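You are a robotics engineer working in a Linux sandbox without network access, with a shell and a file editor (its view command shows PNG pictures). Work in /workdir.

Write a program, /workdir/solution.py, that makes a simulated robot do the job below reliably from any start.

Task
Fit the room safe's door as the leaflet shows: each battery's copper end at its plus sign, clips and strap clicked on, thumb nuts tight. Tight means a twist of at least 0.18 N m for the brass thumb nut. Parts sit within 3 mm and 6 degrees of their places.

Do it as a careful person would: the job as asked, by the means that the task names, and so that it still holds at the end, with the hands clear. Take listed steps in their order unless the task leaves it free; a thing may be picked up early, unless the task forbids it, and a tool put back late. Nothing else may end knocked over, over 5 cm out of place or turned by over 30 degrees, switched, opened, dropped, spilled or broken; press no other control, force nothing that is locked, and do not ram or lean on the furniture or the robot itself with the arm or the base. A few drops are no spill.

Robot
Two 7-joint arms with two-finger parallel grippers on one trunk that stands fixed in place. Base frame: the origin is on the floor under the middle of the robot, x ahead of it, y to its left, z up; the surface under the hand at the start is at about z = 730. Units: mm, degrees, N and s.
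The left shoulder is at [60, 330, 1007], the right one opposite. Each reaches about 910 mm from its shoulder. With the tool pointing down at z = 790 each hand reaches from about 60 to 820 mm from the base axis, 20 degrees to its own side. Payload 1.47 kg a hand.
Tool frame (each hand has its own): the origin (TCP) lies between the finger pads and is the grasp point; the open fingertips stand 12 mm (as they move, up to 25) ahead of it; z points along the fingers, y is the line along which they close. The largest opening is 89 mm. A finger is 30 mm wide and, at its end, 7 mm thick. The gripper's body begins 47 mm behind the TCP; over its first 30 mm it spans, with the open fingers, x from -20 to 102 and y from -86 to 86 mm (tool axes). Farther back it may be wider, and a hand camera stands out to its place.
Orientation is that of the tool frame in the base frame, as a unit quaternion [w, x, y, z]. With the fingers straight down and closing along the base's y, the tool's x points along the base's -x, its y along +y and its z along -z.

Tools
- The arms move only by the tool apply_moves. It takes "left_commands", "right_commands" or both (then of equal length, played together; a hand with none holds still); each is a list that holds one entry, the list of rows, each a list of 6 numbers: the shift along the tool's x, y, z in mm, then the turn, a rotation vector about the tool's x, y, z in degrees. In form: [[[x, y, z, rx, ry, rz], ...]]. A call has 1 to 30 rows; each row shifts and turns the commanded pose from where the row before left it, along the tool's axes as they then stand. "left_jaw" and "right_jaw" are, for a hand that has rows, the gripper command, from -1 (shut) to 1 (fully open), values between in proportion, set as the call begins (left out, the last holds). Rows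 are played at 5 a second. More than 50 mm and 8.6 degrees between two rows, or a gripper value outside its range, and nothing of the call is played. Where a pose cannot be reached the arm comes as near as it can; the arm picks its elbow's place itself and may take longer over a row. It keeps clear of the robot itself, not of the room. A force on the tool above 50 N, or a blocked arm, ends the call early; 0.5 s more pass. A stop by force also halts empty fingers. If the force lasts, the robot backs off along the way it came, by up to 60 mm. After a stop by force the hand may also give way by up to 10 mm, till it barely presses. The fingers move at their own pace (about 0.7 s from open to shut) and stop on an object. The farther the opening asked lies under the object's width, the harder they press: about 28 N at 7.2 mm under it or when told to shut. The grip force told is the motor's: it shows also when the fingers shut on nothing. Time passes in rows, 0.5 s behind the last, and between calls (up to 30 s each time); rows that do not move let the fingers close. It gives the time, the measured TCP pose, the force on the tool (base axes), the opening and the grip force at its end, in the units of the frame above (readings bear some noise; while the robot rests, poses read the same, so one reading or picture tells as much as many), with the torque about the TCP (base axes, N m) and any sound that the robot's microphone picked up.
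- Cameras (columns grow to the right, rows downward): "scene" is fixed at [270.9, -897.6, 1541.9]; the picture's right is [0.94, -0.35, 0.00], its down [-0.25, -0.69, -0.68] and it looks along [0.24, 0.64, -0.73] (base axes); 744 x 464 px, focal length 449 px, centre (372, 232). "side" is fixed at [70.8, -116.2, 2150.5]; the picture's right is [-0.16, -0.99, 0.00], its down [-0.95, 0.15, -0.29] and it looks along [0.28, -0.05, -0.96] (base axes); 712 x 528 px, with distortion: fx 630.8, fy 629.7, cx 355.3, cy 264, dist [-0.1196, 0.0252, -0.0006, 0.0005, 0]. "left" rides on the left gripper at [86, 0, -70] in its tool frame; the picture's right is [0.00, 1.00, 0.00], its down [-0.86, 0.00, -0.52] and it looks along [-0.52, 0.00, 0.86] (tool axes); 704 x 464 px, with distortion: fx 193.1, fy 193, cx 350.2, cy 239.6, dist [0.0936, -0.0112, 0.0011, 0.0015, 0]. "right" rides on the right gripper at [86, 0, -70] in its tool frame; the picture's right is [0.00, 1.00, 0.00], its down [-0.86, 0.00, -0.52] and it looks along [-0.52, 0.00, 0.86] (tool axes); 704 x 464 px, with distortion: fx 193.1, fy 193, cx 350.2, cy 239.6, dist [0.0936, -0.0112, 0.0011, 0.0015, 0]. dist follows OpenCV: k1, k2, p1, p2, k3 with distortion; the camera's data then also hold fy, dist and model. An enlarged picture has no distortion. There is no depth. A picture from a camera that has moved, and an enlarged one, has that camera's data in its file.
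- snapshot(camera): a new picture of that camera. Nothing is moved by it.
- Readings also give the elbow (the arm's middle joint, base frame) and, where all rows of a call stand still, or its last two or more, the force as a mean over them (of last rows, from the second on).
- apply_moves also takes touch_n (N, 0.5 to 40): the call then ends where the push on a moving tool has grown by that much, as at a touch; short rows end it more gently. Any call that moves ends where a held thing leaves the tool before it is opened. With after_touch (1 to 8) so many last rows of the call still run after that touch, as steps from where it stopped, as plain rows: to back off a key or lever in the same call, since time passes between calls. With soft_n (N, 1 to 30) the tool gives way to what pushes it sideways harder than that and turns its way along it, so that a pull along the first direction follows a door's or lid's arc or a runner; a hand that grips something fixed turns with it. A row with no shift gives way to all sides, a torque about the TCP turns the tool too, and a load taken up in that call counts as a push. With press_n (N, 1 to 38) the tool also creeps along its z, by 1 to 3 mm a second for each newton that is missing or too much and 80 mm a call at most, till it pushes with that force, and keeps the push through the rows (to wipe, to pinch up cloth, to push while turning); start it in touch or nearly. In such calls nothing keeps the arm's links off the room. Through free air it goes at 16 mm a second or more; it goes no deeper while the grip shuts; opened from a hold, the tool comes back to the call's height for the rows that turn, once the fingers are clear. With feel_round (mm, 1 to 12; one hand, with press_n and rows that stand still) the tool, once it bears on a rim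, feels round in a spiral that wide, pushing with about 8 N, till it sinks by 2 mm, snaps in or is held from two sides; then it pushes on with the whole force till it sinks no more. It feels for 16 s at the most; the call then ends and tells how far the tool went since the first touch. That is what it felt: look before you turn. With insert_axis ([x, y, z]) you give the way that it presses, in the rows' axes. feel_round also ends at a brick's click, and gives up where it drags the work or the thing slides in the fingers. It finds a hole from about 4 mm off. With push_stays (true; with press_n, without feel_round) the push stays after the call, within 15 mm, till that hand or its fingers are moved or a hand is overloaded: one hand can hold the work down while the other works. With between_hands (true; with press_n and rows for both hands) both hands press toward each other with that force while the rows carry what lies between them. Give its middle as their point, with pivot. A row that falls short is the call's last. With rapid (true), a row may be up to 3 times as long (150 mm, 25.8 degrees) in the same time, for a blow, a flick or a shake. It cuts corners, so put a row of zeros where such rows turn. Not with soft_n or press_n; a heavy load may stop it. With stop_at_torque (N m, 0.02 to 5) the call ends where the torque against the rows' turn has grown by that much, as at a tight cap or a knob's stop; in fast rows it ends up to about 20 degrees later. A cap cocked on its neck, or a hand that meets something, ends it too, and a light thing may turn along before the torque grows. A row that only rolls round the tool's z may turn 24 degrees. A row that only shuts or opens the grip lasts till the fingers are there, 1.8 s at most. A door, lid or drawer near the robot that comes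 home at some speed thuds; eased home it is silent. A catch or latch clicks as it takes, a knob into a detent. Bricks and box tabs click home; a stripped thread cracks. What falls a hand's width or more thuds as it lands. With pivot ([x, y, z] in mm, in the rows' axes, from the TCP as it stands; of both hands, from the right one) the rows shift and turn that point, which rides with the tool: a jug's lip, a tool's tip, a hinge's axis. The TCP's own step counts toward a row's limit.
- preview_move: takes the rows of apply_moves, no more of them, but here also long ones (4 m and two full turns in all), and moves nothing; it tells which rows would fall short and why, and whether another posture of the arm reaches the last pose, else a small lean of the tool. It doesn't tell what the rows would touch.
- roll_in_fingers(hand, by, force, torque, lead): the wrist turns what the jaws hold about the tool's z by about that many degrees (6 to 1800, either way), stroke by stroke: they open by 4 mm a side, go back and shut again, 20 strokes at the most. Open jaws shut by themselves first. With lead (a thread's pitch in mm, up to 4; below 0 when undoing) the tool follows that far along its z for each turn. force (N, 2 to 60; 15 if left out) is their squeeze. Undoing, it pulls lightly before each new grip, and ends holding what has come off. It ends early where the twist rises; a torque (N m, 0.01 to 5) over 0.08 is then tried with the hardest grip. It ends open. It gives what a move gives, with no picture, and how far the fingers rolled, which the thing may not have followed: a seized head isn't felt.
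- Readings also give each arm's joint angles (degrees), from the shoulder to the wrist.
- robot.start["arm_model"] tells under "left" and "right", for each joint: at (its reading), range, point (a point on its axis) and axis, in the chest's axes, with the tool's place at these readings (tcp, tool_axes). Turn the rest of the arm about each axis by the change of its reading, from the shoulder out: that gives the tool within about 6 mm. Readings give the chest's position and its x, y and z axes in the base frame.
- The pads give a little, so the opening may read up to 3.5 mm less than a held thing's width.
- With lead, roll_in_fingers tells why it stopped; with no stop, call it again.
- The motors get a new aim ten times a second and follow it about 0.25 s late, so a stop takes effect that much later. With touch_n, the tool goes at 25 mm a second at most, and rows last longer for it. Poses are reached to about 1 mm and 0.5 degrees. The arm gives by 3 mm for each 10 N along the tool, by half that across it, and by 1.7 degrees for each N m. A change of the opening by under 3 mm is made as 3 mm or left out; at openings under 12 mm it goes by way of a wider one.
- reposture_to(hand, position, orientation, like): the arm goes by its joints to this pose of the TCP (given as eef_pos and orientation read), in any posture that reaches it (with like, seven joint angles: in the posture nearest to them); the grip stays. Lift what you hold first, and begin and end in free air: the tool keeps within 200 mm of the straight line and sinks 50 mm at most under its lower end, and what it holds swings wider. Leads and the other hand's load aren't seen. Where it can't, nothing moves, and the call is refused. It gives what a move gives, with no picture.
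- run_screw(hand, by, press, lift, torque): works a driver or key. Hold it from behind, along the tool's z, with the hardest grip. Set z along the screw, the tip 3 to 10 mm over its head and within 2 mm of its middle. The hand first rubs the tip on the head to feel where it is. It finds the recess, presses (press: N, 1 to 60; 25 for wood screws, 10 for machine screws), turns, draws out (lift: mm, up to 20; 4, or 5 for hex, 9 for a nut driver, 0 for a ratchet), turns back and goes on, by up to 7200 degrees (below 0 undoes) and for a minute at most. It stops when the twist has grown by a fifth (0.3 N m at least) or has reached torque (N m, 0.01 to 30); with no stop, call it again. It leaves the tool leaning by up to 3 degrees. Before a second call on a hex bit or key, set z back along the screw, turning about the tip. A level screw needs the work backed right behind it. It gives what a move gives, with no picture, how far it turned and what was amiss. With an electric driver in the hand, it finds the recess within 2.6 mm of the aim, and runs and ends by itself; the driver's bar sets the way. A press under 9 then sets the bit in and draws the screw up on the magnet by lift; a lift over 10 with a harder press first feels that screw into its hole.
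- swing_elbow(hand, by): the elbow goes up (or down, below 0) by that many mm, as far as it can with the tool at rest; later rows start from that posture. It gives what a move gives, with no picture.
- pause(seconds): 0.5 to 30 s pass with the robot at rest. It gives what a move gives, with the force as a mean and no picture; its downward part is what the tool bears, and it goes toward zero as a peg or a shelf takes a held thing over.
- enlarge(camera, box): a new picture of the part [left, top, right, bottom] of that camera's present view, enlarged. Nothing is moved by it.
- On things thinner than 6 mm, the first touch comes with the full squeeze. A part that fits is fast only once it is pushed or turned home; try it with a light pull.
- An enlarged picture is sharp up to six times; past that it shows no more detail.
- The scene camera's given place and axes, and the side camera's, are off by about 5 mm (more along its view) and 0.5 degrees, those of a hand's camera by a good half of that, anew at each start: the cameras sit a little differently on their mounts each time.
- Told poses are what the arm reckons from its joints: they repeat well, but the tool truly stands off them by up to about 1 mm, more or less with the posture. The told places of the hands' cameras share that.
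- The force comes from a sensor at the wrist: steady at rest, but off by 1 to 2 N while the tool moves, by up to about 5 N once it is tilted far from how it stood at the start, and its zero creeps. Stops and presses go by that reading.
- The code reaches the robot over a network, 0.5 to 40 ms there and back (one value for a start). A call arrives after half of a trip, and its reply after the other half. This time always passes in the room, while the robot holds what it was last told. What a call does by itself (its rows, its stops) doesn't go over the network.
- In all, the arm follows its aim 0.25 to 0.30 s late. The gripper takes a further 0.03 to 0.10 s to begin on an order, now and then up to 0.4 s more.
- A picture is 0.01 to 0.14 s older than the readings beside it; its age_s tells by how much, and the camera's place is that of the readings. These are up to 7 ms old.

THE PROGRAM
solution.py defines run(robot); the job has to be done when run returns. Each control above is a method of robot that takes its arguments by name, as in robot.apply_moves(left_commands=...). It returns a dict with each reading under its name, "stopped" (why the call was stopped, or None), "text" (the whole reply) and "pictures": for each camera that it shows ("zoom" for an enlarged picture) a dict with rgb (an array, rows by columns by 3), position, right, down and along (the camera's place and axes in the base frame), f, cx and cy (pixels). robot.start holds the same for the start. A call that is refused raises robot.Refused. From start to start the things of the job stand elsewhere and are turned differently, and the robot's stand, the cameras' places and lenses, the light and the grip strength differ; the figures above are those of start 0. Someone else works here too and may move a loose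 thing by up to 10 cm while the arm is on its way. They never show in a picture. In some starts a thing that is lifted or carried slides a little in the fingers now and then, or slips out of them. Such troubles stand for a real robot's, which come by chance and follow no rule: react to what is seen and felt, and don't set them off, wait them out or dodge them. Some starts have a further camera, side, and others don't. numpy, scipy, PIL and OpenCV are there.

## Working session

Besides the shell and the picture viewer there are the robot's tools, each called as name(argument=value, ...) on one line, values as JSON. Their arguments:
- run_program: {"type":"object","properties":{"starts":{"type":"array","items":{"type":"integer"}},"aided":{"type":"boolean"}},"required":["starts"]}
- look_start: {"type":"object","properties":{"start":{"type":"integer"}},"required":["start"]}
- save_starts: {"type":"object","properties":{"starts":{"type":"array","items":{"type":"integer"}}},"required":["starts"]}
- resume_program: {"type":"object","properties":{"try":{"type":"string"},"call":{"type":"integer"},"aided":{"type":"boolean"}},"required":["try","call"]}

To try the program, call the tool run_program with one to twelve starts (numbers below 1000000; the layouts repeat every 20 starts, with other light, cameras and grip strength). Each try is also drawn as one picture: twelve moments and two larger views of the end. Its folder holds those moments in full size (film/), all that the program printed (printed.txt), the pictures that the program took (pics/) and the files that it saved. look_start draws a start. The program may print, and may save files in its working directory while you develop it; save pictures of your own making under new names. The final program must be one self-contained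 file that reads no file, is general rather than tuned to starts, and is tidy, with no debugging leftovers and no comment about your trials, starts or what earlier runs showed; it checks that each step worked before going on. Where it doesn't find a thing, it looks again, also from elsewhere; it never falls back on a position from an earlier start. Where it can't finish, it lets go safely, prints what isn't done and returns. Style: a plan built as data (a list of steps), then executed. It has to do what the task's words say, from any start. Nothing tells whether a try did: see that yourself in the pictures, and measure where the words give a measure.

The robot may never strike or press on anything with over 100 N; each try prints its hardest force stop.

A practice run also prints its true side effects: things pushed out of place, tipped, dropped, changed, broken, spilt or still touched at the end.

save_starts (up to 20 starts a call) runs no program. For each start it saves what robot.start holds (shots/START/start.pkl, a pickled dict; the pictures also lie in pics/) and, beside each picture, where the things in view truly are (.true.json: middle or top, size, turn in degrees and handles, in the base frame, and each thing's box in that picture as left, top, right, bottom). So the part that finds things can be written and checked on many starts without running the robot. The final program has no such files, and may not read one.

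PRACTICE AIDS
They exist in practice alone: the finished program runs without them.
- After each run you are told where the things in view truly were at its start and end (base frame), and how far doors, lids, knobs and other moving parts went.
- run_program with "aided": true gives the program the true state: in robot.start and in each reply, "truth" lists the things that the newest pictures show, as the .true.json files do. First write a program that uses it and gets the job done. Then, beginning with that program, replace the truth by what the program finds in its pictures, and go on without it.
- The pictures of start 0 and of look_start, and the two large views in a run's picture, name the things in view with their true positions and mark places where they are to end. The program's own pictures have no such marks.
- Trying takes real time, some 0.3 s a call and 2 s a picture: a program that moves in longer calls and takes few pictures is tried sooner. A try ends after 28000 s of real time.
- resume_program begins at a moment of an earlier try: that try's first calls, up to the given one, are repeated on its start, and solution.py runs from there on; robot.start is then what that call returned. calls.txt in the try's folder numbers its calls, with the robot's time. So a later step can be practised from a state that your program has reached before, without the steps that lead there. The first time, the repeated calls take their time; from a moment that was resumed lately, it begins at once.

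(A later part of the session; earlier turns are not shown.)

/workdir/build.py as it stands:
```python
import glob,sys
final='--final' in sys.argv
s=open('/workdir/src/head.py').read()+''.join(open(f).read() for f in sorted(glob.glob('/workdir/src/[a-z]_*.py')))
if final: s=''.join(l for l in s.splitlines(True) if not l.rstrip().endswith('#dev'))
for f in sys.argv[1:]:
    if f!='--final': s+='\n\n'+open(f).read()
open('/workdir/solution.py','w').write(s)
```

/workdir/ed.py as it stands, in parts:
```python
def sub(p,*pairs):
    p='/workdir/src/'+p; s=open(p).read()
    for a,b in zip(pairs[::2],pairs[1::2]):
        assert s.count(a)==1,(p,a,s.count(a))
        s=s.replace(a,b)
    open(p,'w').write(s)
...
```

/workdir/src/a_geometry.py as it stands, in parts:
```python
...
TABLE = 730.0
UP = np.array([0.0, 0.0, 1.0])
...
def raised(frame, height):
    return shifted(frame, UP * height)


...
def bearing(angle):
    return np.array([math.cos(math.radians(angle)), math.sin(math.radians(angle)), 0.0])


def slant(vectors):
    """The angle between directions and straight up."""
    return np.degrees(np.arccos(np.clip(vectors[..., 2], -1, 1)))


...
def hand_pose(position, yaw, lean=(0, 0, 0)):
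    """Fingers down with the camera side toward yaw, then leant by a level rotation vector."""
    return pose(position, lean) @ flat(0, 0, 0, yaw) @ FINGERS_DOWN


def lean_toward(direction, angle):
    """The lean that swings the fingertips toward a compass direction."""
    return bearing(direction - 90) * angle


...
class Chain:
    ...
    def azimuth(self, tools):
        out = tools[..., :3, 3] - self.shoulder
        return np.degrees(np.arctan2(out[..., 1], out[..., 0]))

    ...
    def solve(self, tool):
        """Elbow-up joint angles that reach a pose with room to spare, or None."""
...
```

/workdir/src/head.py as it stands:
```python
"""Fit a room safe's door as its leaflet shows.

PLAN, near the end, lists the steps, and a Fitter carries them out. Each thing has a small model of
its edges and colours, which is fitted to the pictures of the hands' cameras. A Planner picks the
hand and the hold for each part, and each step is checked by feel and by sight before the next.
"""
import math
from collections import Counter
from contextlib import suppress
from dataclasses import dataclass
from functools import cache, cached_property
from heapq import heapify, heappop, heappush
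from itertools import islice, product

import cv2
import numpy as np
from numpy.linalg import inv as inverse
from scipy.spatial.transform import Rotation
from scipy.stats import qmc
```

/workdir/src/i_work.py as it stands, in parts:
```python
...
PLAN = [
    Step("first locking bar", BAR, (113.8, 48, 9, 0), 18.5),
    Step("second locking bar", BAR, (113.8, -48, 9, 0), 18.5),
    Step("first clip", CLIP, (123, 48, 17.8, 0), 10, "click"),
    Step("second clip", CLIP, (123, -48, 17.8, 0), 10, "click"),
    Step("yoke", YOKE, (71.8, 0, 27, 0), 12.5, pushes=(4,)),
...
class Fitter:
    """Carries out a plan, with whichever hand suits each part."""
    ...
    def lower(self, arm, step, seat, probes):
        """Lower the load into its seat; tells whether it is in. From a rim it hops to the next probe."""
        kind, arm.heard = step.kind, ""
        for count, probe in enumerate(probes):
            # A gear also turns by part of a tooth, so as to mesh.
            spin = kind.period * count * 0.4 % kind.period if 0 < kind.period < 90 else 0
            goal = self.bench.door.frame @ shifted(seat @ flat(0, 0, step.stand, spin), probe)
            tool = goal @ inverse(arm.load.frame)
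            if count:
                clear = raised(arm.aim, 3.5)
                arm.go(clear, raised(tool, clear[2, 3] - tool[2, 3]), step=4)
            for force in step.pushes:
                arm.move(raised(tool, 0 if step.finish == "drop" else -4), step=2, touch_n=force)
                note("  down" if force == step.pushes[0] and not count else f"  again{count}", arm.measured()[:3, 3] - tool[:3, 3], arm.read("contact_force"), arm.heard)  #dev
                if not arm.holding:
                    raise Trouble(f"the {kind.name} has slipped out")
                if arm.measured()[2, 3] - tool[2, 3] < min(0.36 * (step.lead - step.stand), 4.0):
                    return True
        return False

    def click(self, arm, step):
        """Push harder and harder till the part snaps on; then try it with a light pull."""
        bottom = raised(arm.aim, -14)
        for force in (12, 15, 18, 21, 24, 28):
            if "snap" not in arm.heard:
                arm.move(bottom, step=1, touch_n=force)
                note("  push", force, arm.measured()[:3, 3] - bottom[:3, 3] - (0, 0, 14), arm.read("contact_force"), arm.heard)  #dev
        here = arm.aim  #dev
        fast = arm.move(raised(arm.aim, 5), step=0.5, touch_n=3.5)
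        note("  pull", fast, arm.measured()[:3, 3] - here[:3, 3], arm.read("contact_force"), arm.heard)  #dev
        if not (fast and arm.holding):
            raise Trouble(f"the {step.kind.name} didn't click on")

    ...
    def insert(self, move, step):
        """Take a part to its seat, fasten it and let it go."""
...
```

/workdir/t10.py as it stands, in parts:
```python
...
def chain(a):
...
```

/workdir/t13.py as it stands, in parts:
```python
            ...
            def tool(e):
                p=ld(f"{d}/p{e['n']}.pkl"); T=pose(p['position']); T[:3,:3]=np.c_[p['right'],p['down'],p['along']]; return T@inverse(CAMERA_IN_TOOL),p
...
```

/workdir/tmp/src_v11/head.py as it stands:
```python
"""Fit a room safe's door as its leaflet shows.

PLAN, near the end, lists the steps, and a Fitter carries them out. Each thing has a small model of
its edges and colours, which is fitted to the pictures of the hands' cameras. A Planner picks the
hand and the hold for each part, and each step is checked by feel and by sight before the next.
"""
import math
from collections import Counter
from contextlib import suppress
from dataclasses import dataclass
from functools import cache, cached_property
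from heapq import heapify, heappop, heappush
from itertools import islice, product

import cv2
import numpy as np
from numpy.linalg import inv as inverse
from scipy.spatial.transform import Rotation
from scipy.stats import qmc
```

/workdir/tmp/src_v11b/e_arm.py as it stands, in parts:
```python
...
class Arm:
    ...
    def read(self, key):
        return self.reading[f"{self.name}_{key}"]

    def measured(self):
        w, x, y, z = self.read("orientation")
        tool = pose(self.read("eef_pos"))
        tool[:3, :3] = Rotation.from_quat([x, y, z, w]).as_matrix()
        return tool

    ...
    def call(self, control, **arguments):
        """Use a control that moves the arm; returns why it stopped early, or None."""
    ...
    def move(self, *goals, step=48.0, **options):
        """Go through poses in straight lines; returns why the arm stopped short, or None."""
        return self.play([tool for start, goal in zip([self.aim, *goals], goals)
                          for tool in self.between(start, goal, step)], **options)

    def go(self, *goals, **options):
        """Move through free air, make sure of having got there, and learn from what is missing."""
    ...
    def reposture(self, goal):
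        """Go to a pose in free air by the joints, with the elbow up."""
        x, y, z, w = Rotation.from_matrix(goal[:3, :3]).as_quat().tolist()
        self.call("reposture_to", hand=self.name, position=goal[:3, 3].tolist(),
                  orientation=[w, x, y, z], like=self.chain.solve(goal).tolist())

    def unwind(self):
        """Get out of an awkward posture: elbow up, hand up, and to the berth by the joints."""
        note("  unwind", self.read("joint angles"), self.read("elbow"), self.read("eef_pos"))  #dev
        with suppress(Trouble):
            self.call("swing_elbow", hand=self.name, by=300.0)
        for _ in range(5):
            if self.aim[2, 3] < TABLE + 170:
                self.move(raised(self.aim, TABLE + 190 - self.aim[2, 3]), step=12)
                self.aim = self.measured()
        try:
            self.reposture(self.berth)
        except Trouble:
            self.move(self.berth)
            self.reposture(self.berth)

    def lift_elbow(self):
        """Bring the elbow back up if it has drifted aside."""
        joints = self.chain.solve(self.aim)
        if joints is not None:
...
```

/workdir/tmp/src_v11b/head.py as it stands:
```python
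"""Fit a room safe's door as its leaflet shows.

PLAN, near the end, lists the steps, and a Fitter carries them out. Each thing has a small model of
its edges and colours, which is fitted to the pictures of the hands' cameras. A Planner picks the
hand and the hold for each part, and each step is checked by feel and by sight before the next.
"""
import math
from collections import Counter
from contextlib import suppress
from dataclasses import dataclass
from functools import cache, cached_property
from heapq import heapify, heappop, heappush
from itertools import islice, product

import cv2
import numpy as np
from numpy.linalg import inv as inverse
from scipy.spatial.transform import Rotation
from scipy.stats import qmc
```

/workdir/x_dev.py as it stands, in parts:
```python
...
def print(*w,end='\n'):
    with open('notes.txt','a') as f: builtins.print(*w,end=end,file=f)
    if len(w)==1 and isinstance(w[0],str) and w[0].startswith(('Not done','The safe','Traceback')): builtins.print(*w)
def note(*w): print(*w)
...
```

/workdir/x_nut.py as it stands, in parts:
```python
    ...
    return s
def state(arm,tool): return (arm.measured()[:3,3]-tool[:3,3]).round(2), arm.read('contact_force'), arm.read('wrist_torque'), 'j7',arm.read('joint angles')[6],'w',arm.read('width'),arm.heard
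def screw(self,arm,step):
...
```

```bash
cd /workdir && tail -60 runs/029_start11/notes.txt | grep -v "   turn\|   pull" | cut -c1-260; tail -30 runs/029_start11/calls.txt | cut -c1-200
```

```text
   back None [-0.08 -0.12  0.38] [-0.1, -0.2, 0.0] [0.02, -0.05, -0.01] j7 -139.1 w 24.0 
   lift None [ 0.32  0.38 12.68] [-0.2, 0.0, -0.5] [0.02, -0.06, -0.01] j7 -139.7 w 24.0 
  [p84]  load 0.77 0.79 0.81 0 [0. 0. 0.] [-0.  0.  0.] 24.0
  door 0.75 [0.25 0.23 0.1 ] [ 0.02  0.01 -0.08] 730.12
  line 15.7
  [p85]  load 0.69 0.73 0.75 0 [-0.  0.  0.] [ 0.  0. -0.] 24.0
  door 0.79 [-0.09 -0.21 -0.02] [ 0.01 -0.    0.01] 730.0
  line 0.26
TRIAL 4 [-1.64  0.74  0.  ] nut in tool [ 0.11  0.15 27.99] [0.27 0.01 4.7 ] [0.0, -0.1, -0.3] [0.03, -0.05, 0.01] j7 -119.5 w 24.0 
  roll the grip shut on nothing 240.0 [421.9, -390.9, 796.7] [-17.4, 0.1, 7.9, 149.5, -0.1, 31.0, -29.5] 
first thumb nut: the thumb nut didn't get tight (the grip shut on nothing)
STEP first thumb nut 606.2
  [p86]  [p87]  identify thumb nut [(0.8, array([ 577., -375.,  738.]), 0), (0.53, array([ 429., -324.,  745.]), 167), (0.47, array([ 429., -325.,  742.]), 13)]
  [p88]  [p89]  [p90]  identify thumb nut [(0.74, array([ 578., -375.,  738.]), 0), (0.34, array([ 578., -375.,  742.]), 178), (0.21, array([ 578., -375.,  741.]), 167)]
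 ferry right 25.2 0 5 38.3 [ 524.71 -374.9   730.  ] 0.0 pick 0.0 put 0.0
  [p91]  see thumb nut 0.69 [-0.02 -0.1   0.07] [-0.  0. -6.]
  grip 25.2 5 15.7 0.3 [-0.3, 0.2, 1.3] [-14.5, 26.0, 8.7, 118.4, -6.4, 36.2, 134.5] [0.9  0.38 3.08] [ 569.5  -383.68  766.22]
first thumb nut: the fingers didn't close on the thumb nut
STEP first thumb nut 670.4
  [p92]  [p93]  identify thumb nut [(0.77, array([ 578., -375.,  739.]), 0), (0.39, array([ 578., -375.,  742.]), 179), (0.26, array([ 579., -377.,  738.]), 157)]
  [p94]  [p95]  [p96]  identify thumb nut [(0.75, array([ 578., -374.,  738.]), 0), (0.33, array([ 578., -374.,  742.]), 178), (0.22, array([ 576., -375.,  739.]), 23)]
 ferry right 25.2 0 5 32.8 [ 484.71 -414.9   730.  ] 0.0 pick 0.0 put 0.0
  [p97]  see thumb nut 0.7 [-0.14  0.04  0.04] [0. 0. 0.]
  grip 25.2 5 24.8 23.4 [-0.2, -0.3, 0.2] [-18.0, 26.7, 12.7, 118.3, -9.6, 35.8, 143.8] [-0.34  0.08  0.36] [ 572.04 -379.18  766.24]
  [p98]  held 0.82 moved [ 0.11  0.01 -0.1 ] [-0.01  0.01 -0.  ]
first thumb nut: the right arm didn't get there (stopped in row 12 (right hand): the held thing left the tool; the commanded pose is now the measured one)
STEP first thumb nut 738.6
  [p99]  [p100]  [p101]  [p102]  [p103]  [p104]survey [('door', array([ 348., -358.]), 0.71), ('leaflet', array([ 702., -311.]), 0.79), ('battery rack', array([455., -43.]), 0.66), ('thumb nut', array([ 658., -573.]), 0.88)]
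  [p105]  [p106]  identify thumb nut [(0.67, array([ 547., -439.,  743.]), 90), (0.66, array([ 546., -436.,  743.]), 90), (0.35, array([ 544., -436.,  737.]), 180)]
  [p107]  [p108]  [p109]  identify thumb nut [(0.58, array([ 548., -439.,  743.]), 90), (0.56, array([ 546., -436.,  743.]), 90), (0.26, array([ 545., -435.,  737.]), 0)]
 ferry right 25.2 40 14 70.2 [ 524.71 -455.49  730.52] 5.0 pick 50.0 put 35.0
  elbow ([248.0, -210.9, 1205.1], [36.3, 38.4, -17.0, 118.9, 112.0, -43.0, -34.9]) [ 178.49 -316.33 1279.82] [247.1, -210.9, 1206.2] [36.4, 38.3, -17.1, 119.1, 111.8, -42.9, -34.6]
  [p110]  see thumb nut 0.72 [ 0.08 -0.9   1.52] [-0.3   0.02 -0.  ]
  grip 25.2 14 24.0 28.0 [-1.0, -0.6, 0.1] [37.5, 48.7, -20.4, 117.3, 106.9, -36.5, -25.5] [-0.21 -0.29 -0.06] [ 537.51 -418.11  759.66]
  [p111]  held 0.85 moved [ 0.16 -0.36 -0.6 ] [-0.07 -2.48  0.11]
  [p112]  load 0.92 0.92 0.94 0 [0. 0. 0.] [-0. -0.  0.] 24.0
first thumb nut: something lies where the thumb nut was to go
STEP first thumb nut 827.6
  [p113]  load 0.91 0.91 0.94 0 [-0.  0.  0.] [-0.  0.  0.] 24.0
  missed [-18.41 -24.54 -21.62] [13.31  1.48 19.62] time: 832.1 | left_eef_pos: [360.0, 479.2, 1086.8] | left_orientation: [0.0, 0.976, 0.216, -0.001] | left_contact_force: [0.0, 0.1, 0.6] | left_wrist_torque: [-0.02, 0.0, 0.0] | left_width: 88.8 | left_grip_f
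  missed [-18.36 -24.4  -21.54] [13.31  1.48 19.62] time: 832.8 | left_eef_pos: [360.2, 479.2, 1086.8] | left_orientation: [0.0, 0.976, 0.216, -0.002] | left_contact_force: [0.0, 0.1, 0.5] | left_wrist_torque: [-0.03, 0.0, -0.01] | left_width: 88.8 | left_grip
  unwind [-38.1, 76.3, 36.0, 36.7, 169.5, -95.4, -130.3] [310.9, -488.1, 1034.9] [510.7, -486.5, 820.5]
first thumb nut: reposture_to was refused (it found no way there; nothing moved)
STEP first thumb nut 840.8
  [p114]  load 0.54 0.82 0.96 1 [ 0.49  0.01 -0.65] [-0.    0.02 -0.  ] 24.0
  missed [-54.74 -20.73 -20.34] [-4.29 16.19 -7.42] time: 843.5 | left_eef_pos: [360.2, 479.0, 1086.8] | left_orientation: [0.0, 0.977, 0.215, -0.001] | left_contact_force: [-0.2, 0.2, 0.5] | left_wrist_torque: [-0.05, -0.02, 0.0] | left_width: 88.8 | left_gri
  missed [-54.67 -20.37 -20.14] [-4.33 16.09 -7.41] time: 844.3 | left_eef_pos: [360.3, 479.0, 1086.8] | left_orientation: [0.0, 0.977, 0.215, -0.002] | left_contact_force: [-0.1, 0.2, 0.5] | left_wrist_torque: [-0.04, -0.02, 0.0] | left_width: 88.8 | left_gri
  unwind [-44.9, 27.6, 17.2, 80.3, 175.0, -94.6, -170.9] [199.0, -446.0, 1243.1] [368.9, -530.3, 1016.3]
first thumb nut: reposture_to was refused (it found no way there; nothing moved)
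  [p115]  load 0.82 0.82 0.96 0 [ 0. -0. -0.] [-0.  0. -0.] 24.0
  missed [-56.95 -22.21 -22.17] [-4.21 16.1  -7.84] time: 849.4 | left_eef_pos: [360.2, 479.1, 1086.8] | left_orientation: [0.0, 0.977, 0.215, -0.001] | left_contact_force: [0.1, -0.1, 0.4] | left_wrist_torque: [0.0, 0.02, 0.0] | left_width: 88.8 | left_grip_f
  missed [-56.22 -21.08 -21.22] [-4.04 16.09 -7.35] time: 850.2 | left_eef_pos: [360.2, 479.1, 1086.8] | left_orientation: [0.0, 0.977, 0.215, -0.002] | left_contact_force: [0.1, -0.2, 0.4] | left_wrist_torque: [0.01, 0.02, 0.0] | left_width: 88.8 | left_grip_
  unwind [-44.9, 27.4, 17.1, 80.3, 175.4, -94.7, -170.9] [197.9, -446.1, 1244.2] [369.0, -529.4, 1018.1]
The right hand isn't parked: reposture_to was refused (it found no way there; nothing moved)
Not done: first thumb nut, second thumb nut
MEM 244 MB cpu 220
456 821.1 s apply_moves
457 821.1 s enlarge
458 825.0 s apply_moves
459 825.0 s enlarge
460 826.0 s apply_moves
461 827.6 s apply_moves
462 829.6 s apply_moves
463 830.4 s apply_moves
464 830.4 s enlarge
465 832.1 s apply_moves
466 832.8 s apply_moves
467 833.7 s swing_elbow
468 834.7 s apply_moves
469 835.7 s apply_moves
470 836.5 s apply_moves
471 837.2 s apply_moves
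472 838.0 s apply_moves
473 840.8 s apply_moves
474 841.6 s apply_moves
475 841.6 s enlarge
476 843.5 s apply_moves
477 844.3 s apply_moves
478 845.2 s swing_elbow
479 846.7 s apply_moves
480 847.5 s apply_moves
481 847.5 s enlarge
482 849.4 s apply_moves
483 850.2 s apply_moves
484 851.1 s swing_elbow
485 852.7 s apply_moves
```

```bash
cd /workdir && awk '/grip shut on nothing\)/{f=1} f' runs/029_start62/notes.txt | grep -v "   turn\|   pull\|^  line\|^  door" | cut -c1-230 | head -120
```

```text
second thumb nut: the thumb nut didn't get tight (the grip shut on nothing)
STEP second thumb nut 463.1
  [p46]  [p47]  identify thumb nut [(0.34, array([ 508., -349.,  754.]), 90), (0.32, array([ 510., -347.,  756.]), 87), (0.31, array([ 511., -350.,  753.]), 87)]
  [p48]  [p49]  [p50]  identify thumb nut [(0.24, array([ 506., -348.,  755.]), 88), (0.22, array([ 509., -348.,  756.]), 91), (0.2, array([ 512., -348.,  756.]), 98)]
  [p51]  [p52]  [p53]  [p54]  [p55]  [p56]survey [('door', array([ 466., -219.]), 0.71), ('leaflet', array([ 809., -215.]), 0.82), ('battery rack', array([568.,  50.]), 0.73), ('thumb nut', array([389.,  90.]), 0.56)]
  [p57]  [p58]  [p59]  identify thumb nut [(0.26, array([394.,  83., 737.]), 180), (0.18, array([396.,  86., 743.]), 90), (0.18, array([399.,  87., 737.]), 180)]
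  [p60]  [p61]  identify thumb nut [(0.6, array([ 399., -193.,  744.]), 20), (0.55, array([ 399., -192.,  747.]), 160), (0.34, array([ 399., -193.,  745.]), 55)]
  [p62]  [p63]  [p64]  identify thumb nut [(0.61, array([ 399., -192.,  746.]), 160), (0.6, array([ 399., -192.,  743.]), 19), (0.38, array([ 400., -191.,  749.]), 170)]
 ferry right 25.2 130 5 296.5 [410.81 -14.91 747.79] 68.0 pick 30.0 put 63.0
  [p65]  see thumb nut 0.79 [ 0.04 -0.05  0.39] [-0.09  0.76 -0.47]
second thumb nut: the fingers met something on their way to the thumb nut
STEP second thumb nut 629.3
  [p66]  [p67]  identify thumb nut [(0.85, array([ 399., -193.,  743.]), 19), (0.84, array([ 399., -192.,  746.]), 162), (0.63, array([ 398., -192.,  744.]), 173)]
  [p68]  [p69]  [p70]  identify thumb nut [(0.66, array([ 398., -192.,  746.]), 160), (0.62, array([ 399., -193.,  743.]), 20), (0.37, array([ 398., -192.,  743.]), 178)]
 ferry right 25.2 130 5 296.8 [410.81 -14.91 747.79] 68.0 pick 30.0 put 63.0
  [p71]  see thumb nut 0.79 [ 0.27 -0.83 -0.17] [-0.55 -0.1  -0.3 ]
second thumb nut: the fingers met something on their way to the thumb nut
STEP second thumb nut 681.7
  [p72]  [p73]  [p74]  [p75]  [p76]  [p77]survey [('door', array([ 466., -219.]), 0.71), ('leaflet', array([ 808., -216.]), 0.82), ('battery rack', array([568.,  50.]), 0.73)]
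  [p78]  [p79]  identify thumb nut [(0.81, array([ 399., -191.,  748.]), 161), (0.8, array([ 399., -192.,  744.]), 19), (0.6, array([ 399., -191.,  749.]), 169)]
  [p80]  [p81]  [p82]  identify thumb nut [(0.64, array([ 399., -192.,  747.]), 160), (0.63, array([ 399., -192.,  743.]), 20), (0.35, array([ 398., -192.,  741.]), 7)]
 ferry right 25.2 130 5 303.7 [410.81 -14.91 747.79] 68.0 pick 30.0 put 63.0
  [p83]  see thumb nut 0.5 [-1.89  0.88  0.25] [-0.52 -2.66  6.07]
second thumb nut: the fingers met something on their way to the thumb nut
STEP second thumb nut 757.0
  [p84]  [p85]  identify thumb nut [(0.83, array([ 399., -192.,  747.]), 161), (0.82, array([ 400., -193.,  743.]), 19), (0.62, array([ 399., -192.,  745.]), 173)]
  [p86]  [p87]  [p88]  identify thumb nut [(0.64, array([ 399., -193.,  743.]), 20), (0.63, array([ 398., -192.,  746.]), 160), (0.33, array([ 398., -192.,  739.]), 0)]
 direct right 25.2 0 9 24.3 [ 390.62 -232.83  767.38] 0.0 pick 20.0 put 0.0
  [p89]  see thumb nut 0.62 [0.11 0.45 0.36] [ 0.63 -0.6   1.62]
second thumb nut: the fingers met something on their way to the thumb nut
STEP second thumb nut 812.0
  [p90]  [p91]  identify thumb nut [(0.81, array([ 399., -192.,  747.]), 162), (0.81, array([ 399., -193.,  743.]), 19), (0.63, array([ 398., -193.,  741.]), 8)]
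  [p92]  [p93]  [p94]  identify thumb nut [(0.63, array([ 399., -193.,  743.]), 20), (0.62, array([ 399., -192.,  746.]), 161), (0.37, array([ 400., -191.,  749.]), 168)]
 direct right 25.2 0 5 28.2 [ 390.62 -232.83  767.38] 0.0 pick 20.0 put 0.0
  [p95]  see thumb nut 0.58 [-0.55 -0.14  0.14] [-0.04  0.6   0.05]
  grip 25.2 5 24.1 23.7 [0.5, -0.1, 1.4] [21.5, 4.1, 6.6, 151.9, -47.2, 26.5, 70.9] [-0.29  0.2   0.32] [ 392.59 -186.    769.58]
  [p96]  held 0.67 moved [ 0.51  0.08 -0.07] [ 0.52 -1.37 -0.24]
  [p97]  load 0.7 0.7 0.71 0 [-0.  0.  0.] [0. 0. 0.] 24.1
  [p98]  load 0.64 0.64 0.67 0 [ 0.  0. -0.] [ 0. -0.  0.] 24.1
  down [ 0.24 -0.21 -4.55] [0.2, 0.5, 0.3] 
  [p99]  load 0.71 0.7 0.7 0 [-0. -0.  0.] [ 0.  0. -0.] 24.1
  [p100]  load 0.69 0.69 0.72 0 [ 0. -0.  0.] [-0. -0. -0.] 24.1
TRIAL 0 [-0. -0.  0.] nut in tool [ 0.52  0.07 35.2 ] [ 0.34 -0.17  0.93] [0.5, 0.6, 0.2] [-0.09, 0.07, 0.0] j7 -117.5 w 24.1 
   back None [ 0.54 -0.67  0.63] [0.4, 0.1, 0.6] [-0.02, 0.04, 0.0] j7 -136.8 w 24.1 
   lift None [-0.26 -0.07 13.33] [0.2, 0.4, 0.2] [-0.07, 0.04, 0.0] j7 -136.2 w 24.1 
  [p101]  load 0.63 0.64 0.71 0 [0. 0. 0.] [-0. -0.  0.] 24.1
  [p102]  load 0.62 0.63 0.68 0 [ 0. -0.  0.] [-0.  0. -0.] 24.1
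TRIAL 1 [-0.69  0.09  0.  ] nut in tool [ 0.52  0.07 35.2 ] [-0.06 -0.07  0.78] [0.4, 0.2, 1.4] [-0.07, 0.09, 0.0] j7 -120.9 w 24.1 
   back None [-0.96  0.43 -9.82] [-3.1, 0.1, 2.1] [-0.1, 0.15, -0.01] j7 -143.2 w 24.1 
   lift None [0.14 0.23 2.18] [0.1, 0.2, 0.2] [-0.04, 0.02, -0.01] j7 -142.5 w 24.1 
  [p103]  load 0.63 0.66 0.69 0 [0. 0. 0.] [-0.  0.  0.] 24.1
  [p104]  load 0.62 0.68 0.7 0 [0. 0. 0.] [ 0. -0. -0.] 24.1
TRIAL 2 [ 0.92 -0.92  0.  ] nut in tool [ 0.52  0.07 35.2 ] [ 0.25  0.98 -3.8 ] [0.0, 2.3, 1.1] [0.05, 0.08, 0.01] j7 -119.8 w 24.1 
   back None [ 0.45  0.78 -5.1 ] [-0.7, 2.8, 0.1] [0.03, 0.06, 0.0] j7 -140.8 w 24.1 
   lift None [0.05 0.28 7.7 ] [0.3, 0.2, -0.1] [-0.02, 0.07, -0.01] j7 -139.9 w 24.1 
  [p105]  load 0.63 0.67 0.69 0 [0. 0. 0.] [ 0. -0. -0.] 24.1
  [p106]  load 0.59 0.66 0.69 0 [-0.  0.  0.] [-0. -0. -0.] 24.1
TRIAL 3 [-0.  0.  0.] nut in tool [ 0.52  0.07 35.2 ] [-0.39  0.8  -1.27] [0.1, 0.6, 0.7] [-0.07, 0.1, -0.01] j7 -119.9 w 24.1 
   back None [ -0.19   0.4  -10.27] [-1.9, 2.4, 0.9] [-0.01, 0.13, -0.01] j7 -140.7 w 24.1 
   lift None [0.81 0.6  1.23] [-0.1, 0.3, 0.9] [-0.05, 0.01, 0.0] j7 -140.0 w 24.1 
  [p107]  load 0.34 0.68 0.7 1 [-0.   -0.    0.98] [-0. -0.  0.] 24.1
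  [p108]  load 0.68 0.68 0.69 0 [0. 0. 0.] [-0. -0. -0.] 24.1
TRIAL 4 [0.69 1.66 0.  ] nut in tool [ 0.49  0.08 34.21] [ 0.58 -0.04  0.78] [0.4, 0.2, 1.3] [-0.07, 0.1, 0.0] j7 -120.3 w 24.1 
  roll the grip shut on nothing 0.0 [394.1, -232.1, 801.9] [12.7, -4.8, 4.0, 154.4, -0.7, 29.5, -31.7] 
second thumb nut: the thumb nut didn't get tight (the grip shut on nothing)
STEP second thumb nut 1036.8
  [p109]  [p110]  [p111]  [p112]  [p113]  [p114]survey [('door', array([ 466., -218.]), 0.71), ('leaflet', array([ 811., -216.]), 0.81), ('battery rack', array([568.,  50.]), 0.73)]
  [p115]  [p116]  identify thumb nut [(0.63, array([ 407., -240.,  765.]), 4), (0.54, array([ 406., -241.,  768.]), 180), (0.53, array([ 406., -236.,  766.]), 0)]
  [p117]  [p118]  [p119]  identify thumb nut [(0.59, array([ 407., -241.,  768.]), 179), (0.57, array([ 407., -241.,  764.]), 1), (0.33, array([ 408., -241.,  767.]), 164)]
 ferry right 25.2 130 5 308.8 [ 490.81 -421.19  747.79] 68.0 pick 49.0 put 63.0
  [p120]  see thumb nut 0.63 [-1.08 -0.59  0.04] [-1.05  1.61 -0.01]
  grip 25.2 5 24.1 27.5 [2.1, -0.2, 2.5] [43.4, 1.0, -5.8, 160.8, -97.1, 46.4, -23.3] [0.17 0.29 0.3 ] [ 392.63 -232.59  788.8 ]
  [p121]  held 0.91 moved [-0.01 -0.45 -0.11] [ 0.99 -0.65  0.03]
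  [p122]  load 0.82 0.86 0.96 0 [ 0.  0. -0.] [-0. -0.  0.] 24.1
  [p123]  [p124]  identify thumb nut [(0.37, array([ 500., -417.,  736.]), 0), (0.31, array([ 509., -303.,  752.]), 89), (0.3, array([ 495., -418.,  737.]), 180)]
  [p125]  [p126]  [p127]  identify thumb nut [(0.65, array([ 500., -416.,  743.]), 90), (0.63, array([ 502., -415.,  743.]), 90), (0.27, array([ 503., -415.,  737.]), 0)]
 ferry right 25.2 60 9 73.9 [ 495.83 -418.47  730.52] 5.0 pick 30.0 put 55.0
  [p128]  see thumb nut 0.58 [0.05 0.73 0.94] [0.93 0.01 0.  ]
  grip 25.2 9 24.1 23.7 [-0.4, -1.0, 0.6] [-21.3, 38.6, 22.3, 101.0, -28.6, 73.5, -12.7] [-0.33  0.07 -0.8 ] [ 519.23 -405.07  761.6 ]
  [p129]  held 0.68 moved [ 0.19  0.14 -0.6 ] [-0.09  0.21  0.04]
  [p130]  load 0.79 0.81 0.81 0 [-0.  0.  0.] [-0. -0.  0.] 24.1
  [p131]  [p132]  identify thumb nut [(0.86, array([ 496., -418.,  736.]), 0), (0.66, array([ 496., -418.,  739.]), 180), (0.36, array([ 496., -416.,  735.]), 10)]
  [p133]  [p134]  [p135]  identify thumb nut [(0.74, array([ 497., -418.,  737.]), 0), (0.57, array([ 496., -418.,  737.]), 180), (0.38, array([ 497., -418.,  741.]), 176)]
 direct right 25.2 0 14 0.4 [ 391.28 -232.22  767.32] 0.0 pick 0.0 put 0.0
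  elbow ([183.8, -227.1, 1256.9], [-122.2, -28.1, 109.6, 131.0, 38.5, 45.9, -42.6]) [ 158.17 -349.93 1287.47] [165.8, -310.0, 1284.1] [-151.1, -12.6, 139.7, 132.9, 13.4, 38.2, -24.5]
  [p136]  see thumb nut 0.73 [ 0.13 -0.76  0.14] [ 0.  0. -6.]
  grip 25.2 14 24.1 24.1 [0.2, -0.1, 1.5] [-149.9, -23.4, 140.1, 132.7, 28.4, 32.2, -29.5] [ 0.23 -0.35  0.33] [ 496.57 -418.95  759.27]
  [p137]  held 0.82 moved [ 0.13 -0.11 -0.16] [-0.01 -0.03  0.  ]
  [p138]  load 0.81 0.81 0.82 0 [0. 0. 0.] [ 0. -0.  0.] 24.1
  [p139]  load 0.8 0.8 0.81 0 [ 0.  0. -0.] [0. 0. 0.] 24.1
  down [-0.17  0.31  0.23] [0.6, -0.2, 1.7] 
  [p140]  load 0.79 0.79 0.81 0 [0. 0. 0.] [0. 0. 0.] 24.1
  [p141]  load 0.75 0.76 0.8 0 [-0.  0.  0.] [-0.  0. -0.] 24.1
TRIAL 0 [-0. -0.  0.] nut in tool [-0.57 -0.08 29.15] [-0.04  0.02 -0.33] [1.1, -0.3, 0.8] [0.07, 0.16, 0.02] j7 -117.1 w 24.1 
   back None [ 0.06  0.12 -0.33] [0.5, -0.5, 1.3] [0.09, 0.1, 0.0] j7 -134.2 w 24.1 
   lift None [-0.44 -0.18 11.67] [0.5, 0.0, 0.4] [0.0, 0.08, 0.0] j7 -131.0 w 24.1 
  [p142]  load 0.78 0.79 0.8 0 [0. 0. 0.] [-0.  0. -0.] 24.1
  [p143]  load 0.78 0.79 0.81 0 [ 0.  0. -0.] [-0. -0. -0.] 24.1
TRIAL 1 [-0.69  0.09  0.  ] nut in tool [-0.57 -0.08 29.15] [-0.15  0.32  3.48] [-0.2, -0.6, 1.8] [0.06, 0.13, 0.0] j7 -122.9 w 24.1 
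   back None [-0.25  0.22  4.18] [0.2, 0.0, 1.2] [0.01, 0.06, 0.0] j7 -113.8 w 24.1 
   lift None [-0.95 -0.08 16.08] [0.7, -0.2, 0.4] [0.02, 0.1, 0.0] j7 -114.4 w 24.1 
  [p144]  load 0.77 0.79 0.8 0 [-0. -0.  0.] [-0.  0. -0.] 24.1
  [p145]  load 0.76 0.79 0.79 0 [-0.  0.  0.] [-0.  0.  0.] 24.1
TRIAL 2 [ 0.92 -0.92  0.  ] nut in tool [-0.57 -0.08 29.15] [-0.43  0.51 -0.28] [1.1, 0.4, 0.7] [-0.01, 0.14, 0.01] j7 -118.4 w 24.1 
   back None [-0.33  0.11 -0.28] [0.1, 0.0, 1.0] [0.02, 0.05, -0.01] j7 -136.7 w 24.1 
   lift None [-0.63 -0.09 11.62] [0.7, 0.0, 0.7] [-0.01, 0.11, 0.0] j7 -137.6 w 24.1 
  [p146]  load 0.74 0.76 0.78 0 [ 0. -0.  0.] [-0. -0.  0.] 24.1
  [p147]  load 0.72 0.75 0.77 0 [ 0. -0.  0.] [-0. -0.  0.] 24.1
TRIAL 3 [-0.  0.  0.] nut in tool [-0.57 -0.08 29.15] [-0.37 -0.38 -0.03] [0.1, -0.1, 1.9] [0.07, 0.09, 0.01] j7 -120.9 w 24.1 
   back None [-0.17 -0.68 -0.03] [0.0, 0.5, 0.9] [0.04, 0.11, 0.0] j7 -139.2 w 24.1 
   lift None [-0.87 -0.68 11.77] [0.3, -0.3, 0.1] [0.04, 0.06, 0.0] j7 -140.0 w 24.1 
  [p148]  load 0.76 0.77 0.79 0 [ 0. -0.  0.] [-0. -0.  0.] 24.1
  [p149]  load 0.73 0.76 0.78 0 [-0.  0.  0.] [ 0.  0. -0.] 24.1
TRIAL 4 [0.69 1.66 0.  ] nut in tool [-0.57 -0.08 29.15] [ 0.51 -0.12  4.06] [0.3, -0.7, 1.2] [0.08, 0.05, 0.01] j7 -121.6 w 24.1 
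  roll the grip shut on nothing 40.0 [398.3, -238.2, 800.8] [-82.4, 34.1, 93.3, 149.4, -51.7, 45.8, 1.6] 
second thumb nut: the thumb nut didn't get tight (the grip shut on nothing)
STEP second thumb nut 1376.3
  [p150]  [p151]  identify thumb nut [(0.49, array([ 391., -259.,  753.]), 86), (0.37, array([ 390., -259.,  749.]), 89), (0.37, array([ 418., -280.,  754.]), 83)]
  [p152]  [p153]  [p154]  identify thumb nut [(0.47, array([ 392., -261.,  748.]), 90), (0.46, array([ 388., -260.,  748.]), 91), (0.24, array([ 388., -259.,  747.]), 32)]
  [p155]  [p156]  [p157]  identify thumb nut [(0.39, array([ 393., -261.,  750.]), 88), (0.35, array([ 389., -260.,  748.]), 95), (0.34, array([ 393., -260.,  747.]), 89)]
```

```bash
cd /workdir
cat > x_flip.py <<'EOF'
def run(robot):
    f=Fitter(robot,PLAN)
    for arm in f.arms:
        arm.go(raised(arm.aim, max(0.0, arm.berth[2, 3] - arm.aim[2, 3])))
        arm.reposture(arm.berth)
    a=f.arms[1]; sh=a.chain.shoulder
    def st(t): print(t,a.read('joint angles'),a.read('eef_pos'),round(float(slant(-a.measured()[:3,2]))),a.reading['time'])
    def flip(side):
        p=np.array([470.,-380,900])
        a.move(hand_pose(p,0)); a.move(hand_pose(p+(60,0,0),0,lean_toward(0,75))); st('out')
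        a.move(hand_pose(p+(60,0,0),0,lean_toward(side*35,65)),hand_pose(p+(30,0,0),0,lean_toward(side*70,45))); st('side')
        a.move(hand_pose(p,0)); a.aim=a.measured(); st('flipped')
    def attempt(name,goal,like=True):
        x,y,z,w=Rotation.from_matrix(goal[:3,:3]).as_quat().tolist(); j=a.chain.solve(goal)
        try:
            a.call('reposture_to',hand='right',position=goal[:3,3].tolist(),orientation=[w,x,y,z],**(dict(like=j.tolist()) if like and j is not None else {})); st('  OK '+name); return True
        except Trouble as t: print('  no',name,str(t)[24:70]); return False
    def cands():
        here=a.measured(); az=float(a.chain.azimuth(here)); p=here[:3,3]
        out=[('berth',a.berth),('inplace',hand_pose(p,az)),('up100',hand_pose(p+UP*100,az))]
        for r in (320,420,550):
            for z in (920,1020):
                out.append((f'r{r}z{z}',hand_pose(sh*(1,1,0)+bearing(az)*r+UP*z,az)))
        for l in (30,60): out.append((f'lean{l}',hand_pose(sh*(1,1,0)+bearing(az)*560+UP*960,az,lean_toward(az,l))))
        return out
    for n,(side,high) in enumerate([(1,0),(1,0),(1,0),(1,0),(-1,0),(-1,0),(1,1),(1,1),(1,1),(-1,1)]):
        flip(side)
        if high: a.move(a.berth); a.aim=a.measured(); st('high')
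        c=cands(); k=(0,1,3,9,0,1,0,3,9,1)[n]
        for name,goal in c[k:]+c[:k]:
            if attempt(name,goal): break
        else: print('STUCK'); break
        if not attempt('home',a.berth): break
EOF
python build.py x_dev.py x_flip.py
```

```text
(no output)
```

run_program(starts=[11])

```text
start 11: the program ran to its end; ended at 153 s after 68 calls; force stops 0; side effects: none; picture: runs/030_start11/film.png
truly, at the start (base frame, mm): safe door middle [353.0, -356.0, 750.0], turned -97.0 degrees; locking bar middle [294.0, -593.0, 745.0], turned 54.0 degrees; locking bar middle [509.0, -481.0, 745.0], turned 105.0 degrees; yoke middle [414.0, -607.0, 738.0], turned 104.0 degrees; large gear middle [334.0, -96.0, 738.0], turned 1.0 degrees; small gear middle [493.0, 111.0, 738.0], turned -82.0 degrees; worm motor middle [582.0, 88.0, 740.0], turned -43.0 degrees; circuit board middle [433.0, -138.0, 739.0], turned 167.0 degrees; key barrel middle [278.0, -80.0, 743.0], turned 131.0 degrees; double-a battery middle [408.0, -43.0, 743.0], turned -87.0 degrees; double-a battery middle [441.0, -42.0, 743.0], turned -87.0 degrees; double-a battery middle [563.0, 8.0, 737.0], turned 127.0 degrees; double-a battery middle [511.0, -141.0, 737.0], turned -2.0 degrees; gear bridge middle [387.0, -744.0, 738.0], turned 119.0 degrees; guide clip middle [247.0, -765.0, 737.0], turned -78.0 degrees; guide clip middle [265.0, -706.0, 737.0], turned 97.0 degrees
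truly, at the end (base frame, mm): safe door middle [353.0, -356.0, 750.0], turned -97.0 degrees; locking bar middle [294.0, -593.0, 745.0], turned 54.0 degrees; locking bar middle [509.0, -481.0, 745.0], turned 105.0 degrees; yoke middle [414.0, -607.0, 738.0], turned 104.0 degrees; large gear middle [334.0, -96.0, 738.0], turned 1.0 degrees; small gear middle [493.0, 111.0, 738.0], turned -82.0 degrees; worm motor middle [582.0, 88.0, 740.0], turned -43.0 degrees; circuit board middle [433.0, -138.0, 739.0], turned 167.0 degrees; key barrel middle [278.0, -80.0, 743.0], turned 131.0 degrees; double-a battery middle [408.0, -43.0, 743.0], turned -87.0 degrees; double-a battery middle [441.0, -42.0, 743.0], turned -87.0 degrees; double-a battery middle [563.0, 8.0, 737.0], turned 127.0 degrees; double-a battery middle [511.0, -141.0, 737.0], turned -2.0 degrees; gear bridge middle [387.0, -744.0, 738.0], turned 119.0 degrees; guide clip middle [247.0, -765.0, 737.0], turned -78.0 degrees; guide clip middle [265.0, -706.0, 737.0], turned 97.0 degrees
```

```bash
cd /workdir; cat runs/030_start11/notes.txt | cut -c1-170
```

```text
out [111.7, -48.4, -121.9, 160.8, -6.7, -76.2, -42.2] [530.9, -379.0, 900.3] 75 12.3
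side [72.4, -57.6, -90.8, 133.7, -17.4, 45.8, -7.3] [501.0, -379.6, 901.2] 45 15.1
flipped [71.9, -23.5, -74.8, 133.7, -27.8, 55.8, 14.7] [471.3, -378.6, 900.3] 0 17.0
  OK berth [-25.6, -27.6, -0.8, 123.3, -0.3, 84.1, -1.1] [360.5, -480.8, 1086.9] 0 19.6
  OK home [-25.5, -27.5, -0.9, 123.3, -0.3, 84.2, -1.0] [360.5, -480.8, 1086.9] 0 20.4
out [112.2, -47.7, -122.1, 161.1, -6.1, -76.4, -41.7] [529.0, -379.0, 899.5] 75 24.8
side [72.0, -59.2, -90.5, 134.1, -19.9, 46.1, -5.6] [498.8, -379.2, 899.7] 45 27.6
flipped [72.4, -24.5, -75.0, 133.8, -29.2, 56.6, 15.7] [469.6, -379.1, 899.8] 0 29.3
  OK inplace [-5.7, -5.7, -1.2, 135.1, 0.0, 50.8, -0.2] [469.6, -379.0, 899.7] 0 31.6
  OK home [-25.4, -27.5, -0.9, 123.4, -0.3, 84.0, -1.4] [360.7, -479.6, 1086.6] 0 33.9
out [111.9, -47.0, -122.5, 161.1, -6.3, -75.9, -40.9] [529.4, -382.0, 899.4] 74 38.9
side [71.8, -59.7, -90.5, 133.9, -20.4, 46.3, -4.9] [499.0, -381.5, 900.0] 45 42.5
flipped [72.1, -24.9, -75.0, 133.9, -29.4, 56.6, 16.1] [469.3, -381.0, 900.1] 0 44.4
  OK r320z920 [-6.9, -26.5, -0.2, 150.3, -0.2, 56.2, 0.0] [377.7, -369.6, 919.7] 0 46.9
  OK home [-25.9, -27.8, -0.6, 123.6, -0.1, 84.1, -1.6] [359.4, -480.3, 1086.7] 0 48.2
out [112.5, -48.2, -122.3, 160.9, -5.9, -76.8, -41.9] [529.8, -379.6, 898.5] 75 52.4
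side [72.1, -59.0, -90.7, 133.9, -19.7, 46.0, -5.4] [499.8, -380.3, 899.6] 45 55.2
flipped [72.5, -24.2, -75.4, 133.6, -28.6, 56.5, 15.3] [470.4, -380.0, 900.0] 0 57.1
  OK lean30 [4.8, 1.5, -11.8, 128.9, 1.0, 19.8, -0.9] [615.8, -398.2, 959.5] 30 59.4
  OK home [-25.7, -27.8, -0.8, 123.6, -0.2, 83.9, -1.3] [360.2, -480.5, 1086.6] 0 61.4
out [112.2, -47.3, -122.2, 161.3, -5.8, -76.3, -41.2] [528.0, -379.5, 898.9] 74 65.7
side [150.8, -43.4, -117.6, 117.3, 98.0, -86.4, -106.2] [498.6, -379.6, 899.2] 45 68.7
flipped [120.6, -53.2, -94.3, 105.9, 125.1, -77.3, -139.3] [468.8, -379.3, 900.0] 0 70.4
  OK berth [-25.6, -27.6, -0.9, 123.3, -0.2, 84.2, -1.5] [359.9, -480.7, 1087.3] 0 75.8
  OK home [-25.6, -27.6, -0.9, 123.3, -0.2, 84.2, -1.5] [360.2, -480.6, 1087.2] 0 76.6
out [113.2, -46.9, -123.4, 160.8, -6.3, -76.6, -40.5] [529.6, -380.8, 898.5] 75 81.1
side [151.0, -43.3, -118.0, 117.5, 97.5, -86.2, -105.7] [500.5, -380.2, 899.1] 45 83.9
flipped [120.7, -52.6, -94.8, 106.0, 125.3, -76.6, -139.3] [469.8, -380.2, 899.4] 0 85.7
  OK inplace [-2.4, -5.8, -4.6, 135.2, -0.5, 50.6, 0.3] [469.2, -380.5, 899.0] 0 89.9
  OK home [-25.5, -28.1, -0.9, 123.8, -0.2, 83.8, -1.4] [359.4, -480.4, 1087.3] 1 91.4
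out [112.2, -47.5, -122.2, 161.3, -5.7, -76.2, -41.2] [527.9, -379.2, 897.2] 74 95.5
side [72.3, -58.8, -90.9, 133.8, -19.2, 46.4, -5.8] [498.4, -380.0, 898.5] 45 98.3
flipped [72.4, -23.9, -75.3, 133.6, -28.2, 56.8, 15.3] [468.1, -379.9, 898.8] 1 100.3
high [40.0, -44.8, -43.4, 121.3, -28.8, 93.9, 28.7] [360.6, -481.1, 1086.3] 0 102.1
  OK berth [-26.0, -27.5, -0.4, 123.3, -0.3, 84.2, -1.1] [360.6, -480.3, 1087.0] 0 104.2
  OK home [-25.9, -27.6, -0.5, 123.3, -0.4, 84.1, -1.0] [360.3, -480.3, 1087.2] 0 105.0
out [111.4, -48.4, -121.7, 161.2, -6.5, -76.1, -42.2] [528.8, -378.4, 899.8] 75 109.3
side [72.1, -58.2, -90.7, 134.1, -18.5, 45.9, -6.4] [498.7, -378.9, 899.8] 45 112.1
flipped [71.4, -23.6, -74.5, 133.9, -27.8, 56.1, 14.5] [469.1, -379.6, 899.8] 0 113.8
high [39.4, -44.4, -42.9, 121.4, -28.4, 93.6, 28.4] [361.0, -479.3, 1087.1] 0 116.2
  OK r320z920 [-25.9, -26.4, -0.4, 150.2, -0.4, 56.3, 0.4] [347.0, -472.2, 919.7] 0 119.1
  OK home [-27.1, -27.6, 0.4, 123.2, 0.3, 84.2, -1.9] [360.7, -479.9, 1087.5] 0 120.4
out [111.9, -48.6, -121.8, 160.9, -5.8, -76.8, -42.6] [529.5, -380.3, 899.0] 75 125.1
side [71.8, -57.9, -90.7, 134.3, -18.2, 45.5, -6.6] [499.1, -380.5, 899.7] 45 127.9
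flipped [71.4, -23.3, -74.7, 133.8, -27.3, 56.1, 14.3] [468.9, -380.8, 899.5] 0 129.7
high [39.2, -44.7, -42.7, 121.7, -28.6, 93.5, 28.7] [360.3, -479.4, 1086.8] 0 131.3
  OK lean30 [-19.0, 1.5, -7.4, 128.9, 0.8, 19.7, -0.7] [561.7, -578.9, 959.3] 30 133.5
  OK home [-25.9, -27.8, -0.6, 123.6, -0.2, 83.9, -1.3] [360.0, -480.1, 1087.2] 0 135.5
out [110.8, -49.0, -120.9, 161.3, -6.0, -76.0, -43.1] [528.7, -378.3, 899.3] 75 140.1
side [150.6, -43.0, -117.5, 117.7, 97.9, -85.8, -106.3] [499.3, -378.6, 899.3] 45 142.9
flipped [120.8, -53.3, -94.4, 105.7, 125.2, -77.3, -139.2] [469.3, -378.9, 899.5] 0 144.8
high [85.7, -39.2, -71.4, 98.7, 143.0, -94.7, -139.3] [360.0, -480.4, 1087.6] 0 146.4
  OK inplace [-26.0, -27.7, -0.5, 123.4, -0.2, 84.2, 0.1] [359.8, -480.5, 1087.7] 0 151.9
  OK home [-27.4, -27.6, 0.6, 123.3, 0.4, 84.2, -1.9] [360.9, -479.8, 1087.6] 0 152.7
```

```bash
cd /workdir && cat > /tmp/e1.py <<'EOF'
from ed import *
sub('e_arm.py',
"""        except Trouble:
            self.move(self.berth)
            self.reposture(self.berth)
""",
"""        except Trouble:
            # With the hand low and near, a wrist that has flipped over has less far to swing.
            near = hand_pose(self.chain.shoulder * (1, 0.7, 0) + (350, 0, TABLE + 190), 0)
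            self.move(near)
            self.reposture(near)
            self.reposture(self.berth)
""")
sub('i_work.py',
"""                if arm.measured()[2, 3] - tool[2, 3] < min(0.36 * (step.lead - step.stand), 4.0):
                    return True
        return False
""",
"""                down = arm.measured()[2, 3] - tool[2, 3] < min(0.36 * (step.lead - step.stand), 4.0)
                if down and (step.finish != "screw" or self.holds_fast(arm)):
                    return True
        return False

    def holds_fast(self, arm):
        \"\"\"Whether the load stays where it is under a light pull.\"\"\"
        for _ in range(3):
            pressing, here = arm.read("contact_force")[2] > 2, arm.aim
            stopped = arm.move(raised(here, 5), step=0.5, touch_n=3.5)
            note("  pull", bool(stopped), arm.measured()[:3, 3] - here[:3, 3], arm.read("contact_force"), arm.heard)  #dev
            if not (stopped and pressing):
                break
        return stopped and arm.holding
""",
"""        here = arm.aim  #dev
        fast = arm.move(raised(arm.aim, 5), step=0.5, touch_n=3.5)
        note("  pull", fast, arm.measured()[:3, 3] - here[:3, 3], arm.read("contact_force"), arm.heard)  #dev
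        if not (fast and arm.holding):
""",
"""        if not self.holds_fast(arm):
""")
EOF
python -c "import sys; sys.path.insert(0,'.'); exec(open('/tmp/e1.py').read())"
cat > x_flip.py <<'EOF'
def run(robot):
    f=Fitter(robot,PLAN)
    for arm in f.arms:
        arm.go(raised(arm.aim, max(0.0, arm.berth[2, 3] - arm.aim[2, 3])))
        arm.reposture(arm.berth)
    a=f.arms[1]; sh=a.chain.shoulder
    def st(t): print(t,a.read('joint angles'),a.read('eef_pos'),round(float(slant(-a.measured()[:3,2]))),a.reading['time'])
    rp=a.reposture
    def rep(goal):
        try: rp(goal); st('  ok')
        except Trouble: st('  refused'); raise
    a.reposture=rep
    for yaw,lean,d,p in ((0,35,180,(510,-486,860)),(40,35,200,(510,-486,860)),(-60,30,150,(500,-400,860)),(120,20,180,(550,-450,860)),(0,0,0,(500,-300,900))):
        q=np.array([470.,-380,900])
        a.move(hand_pose(q,0)); a.move(hand_pose(q+(60,0,0),0,lean_toward(0,75)))
        a.move(hand_pose(q+(60,0,0),0,lean_toward(-35,65)),hand_pose(q+(30,0,0),0,lean_toward(-70,45)))
        a.move(hand_pose(q,0)); a.aim=a.measured()
        with suppress(Trouble): a.call('swing_elbow',hand='right',by=300.0)
        st('flipped')
        a.move(hand_pose(p,yaw,lean_toward(d,lean))); a.aim=a.measured(); st('leant')
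        try: a.unwind()
        except Trouble as t: print('STUCK',t); a.move(hand_pose(q,0)); st('again'); a.unwind()
EOF
python build.py x_dev.py x_flip.py
```

```text
(no output)
```

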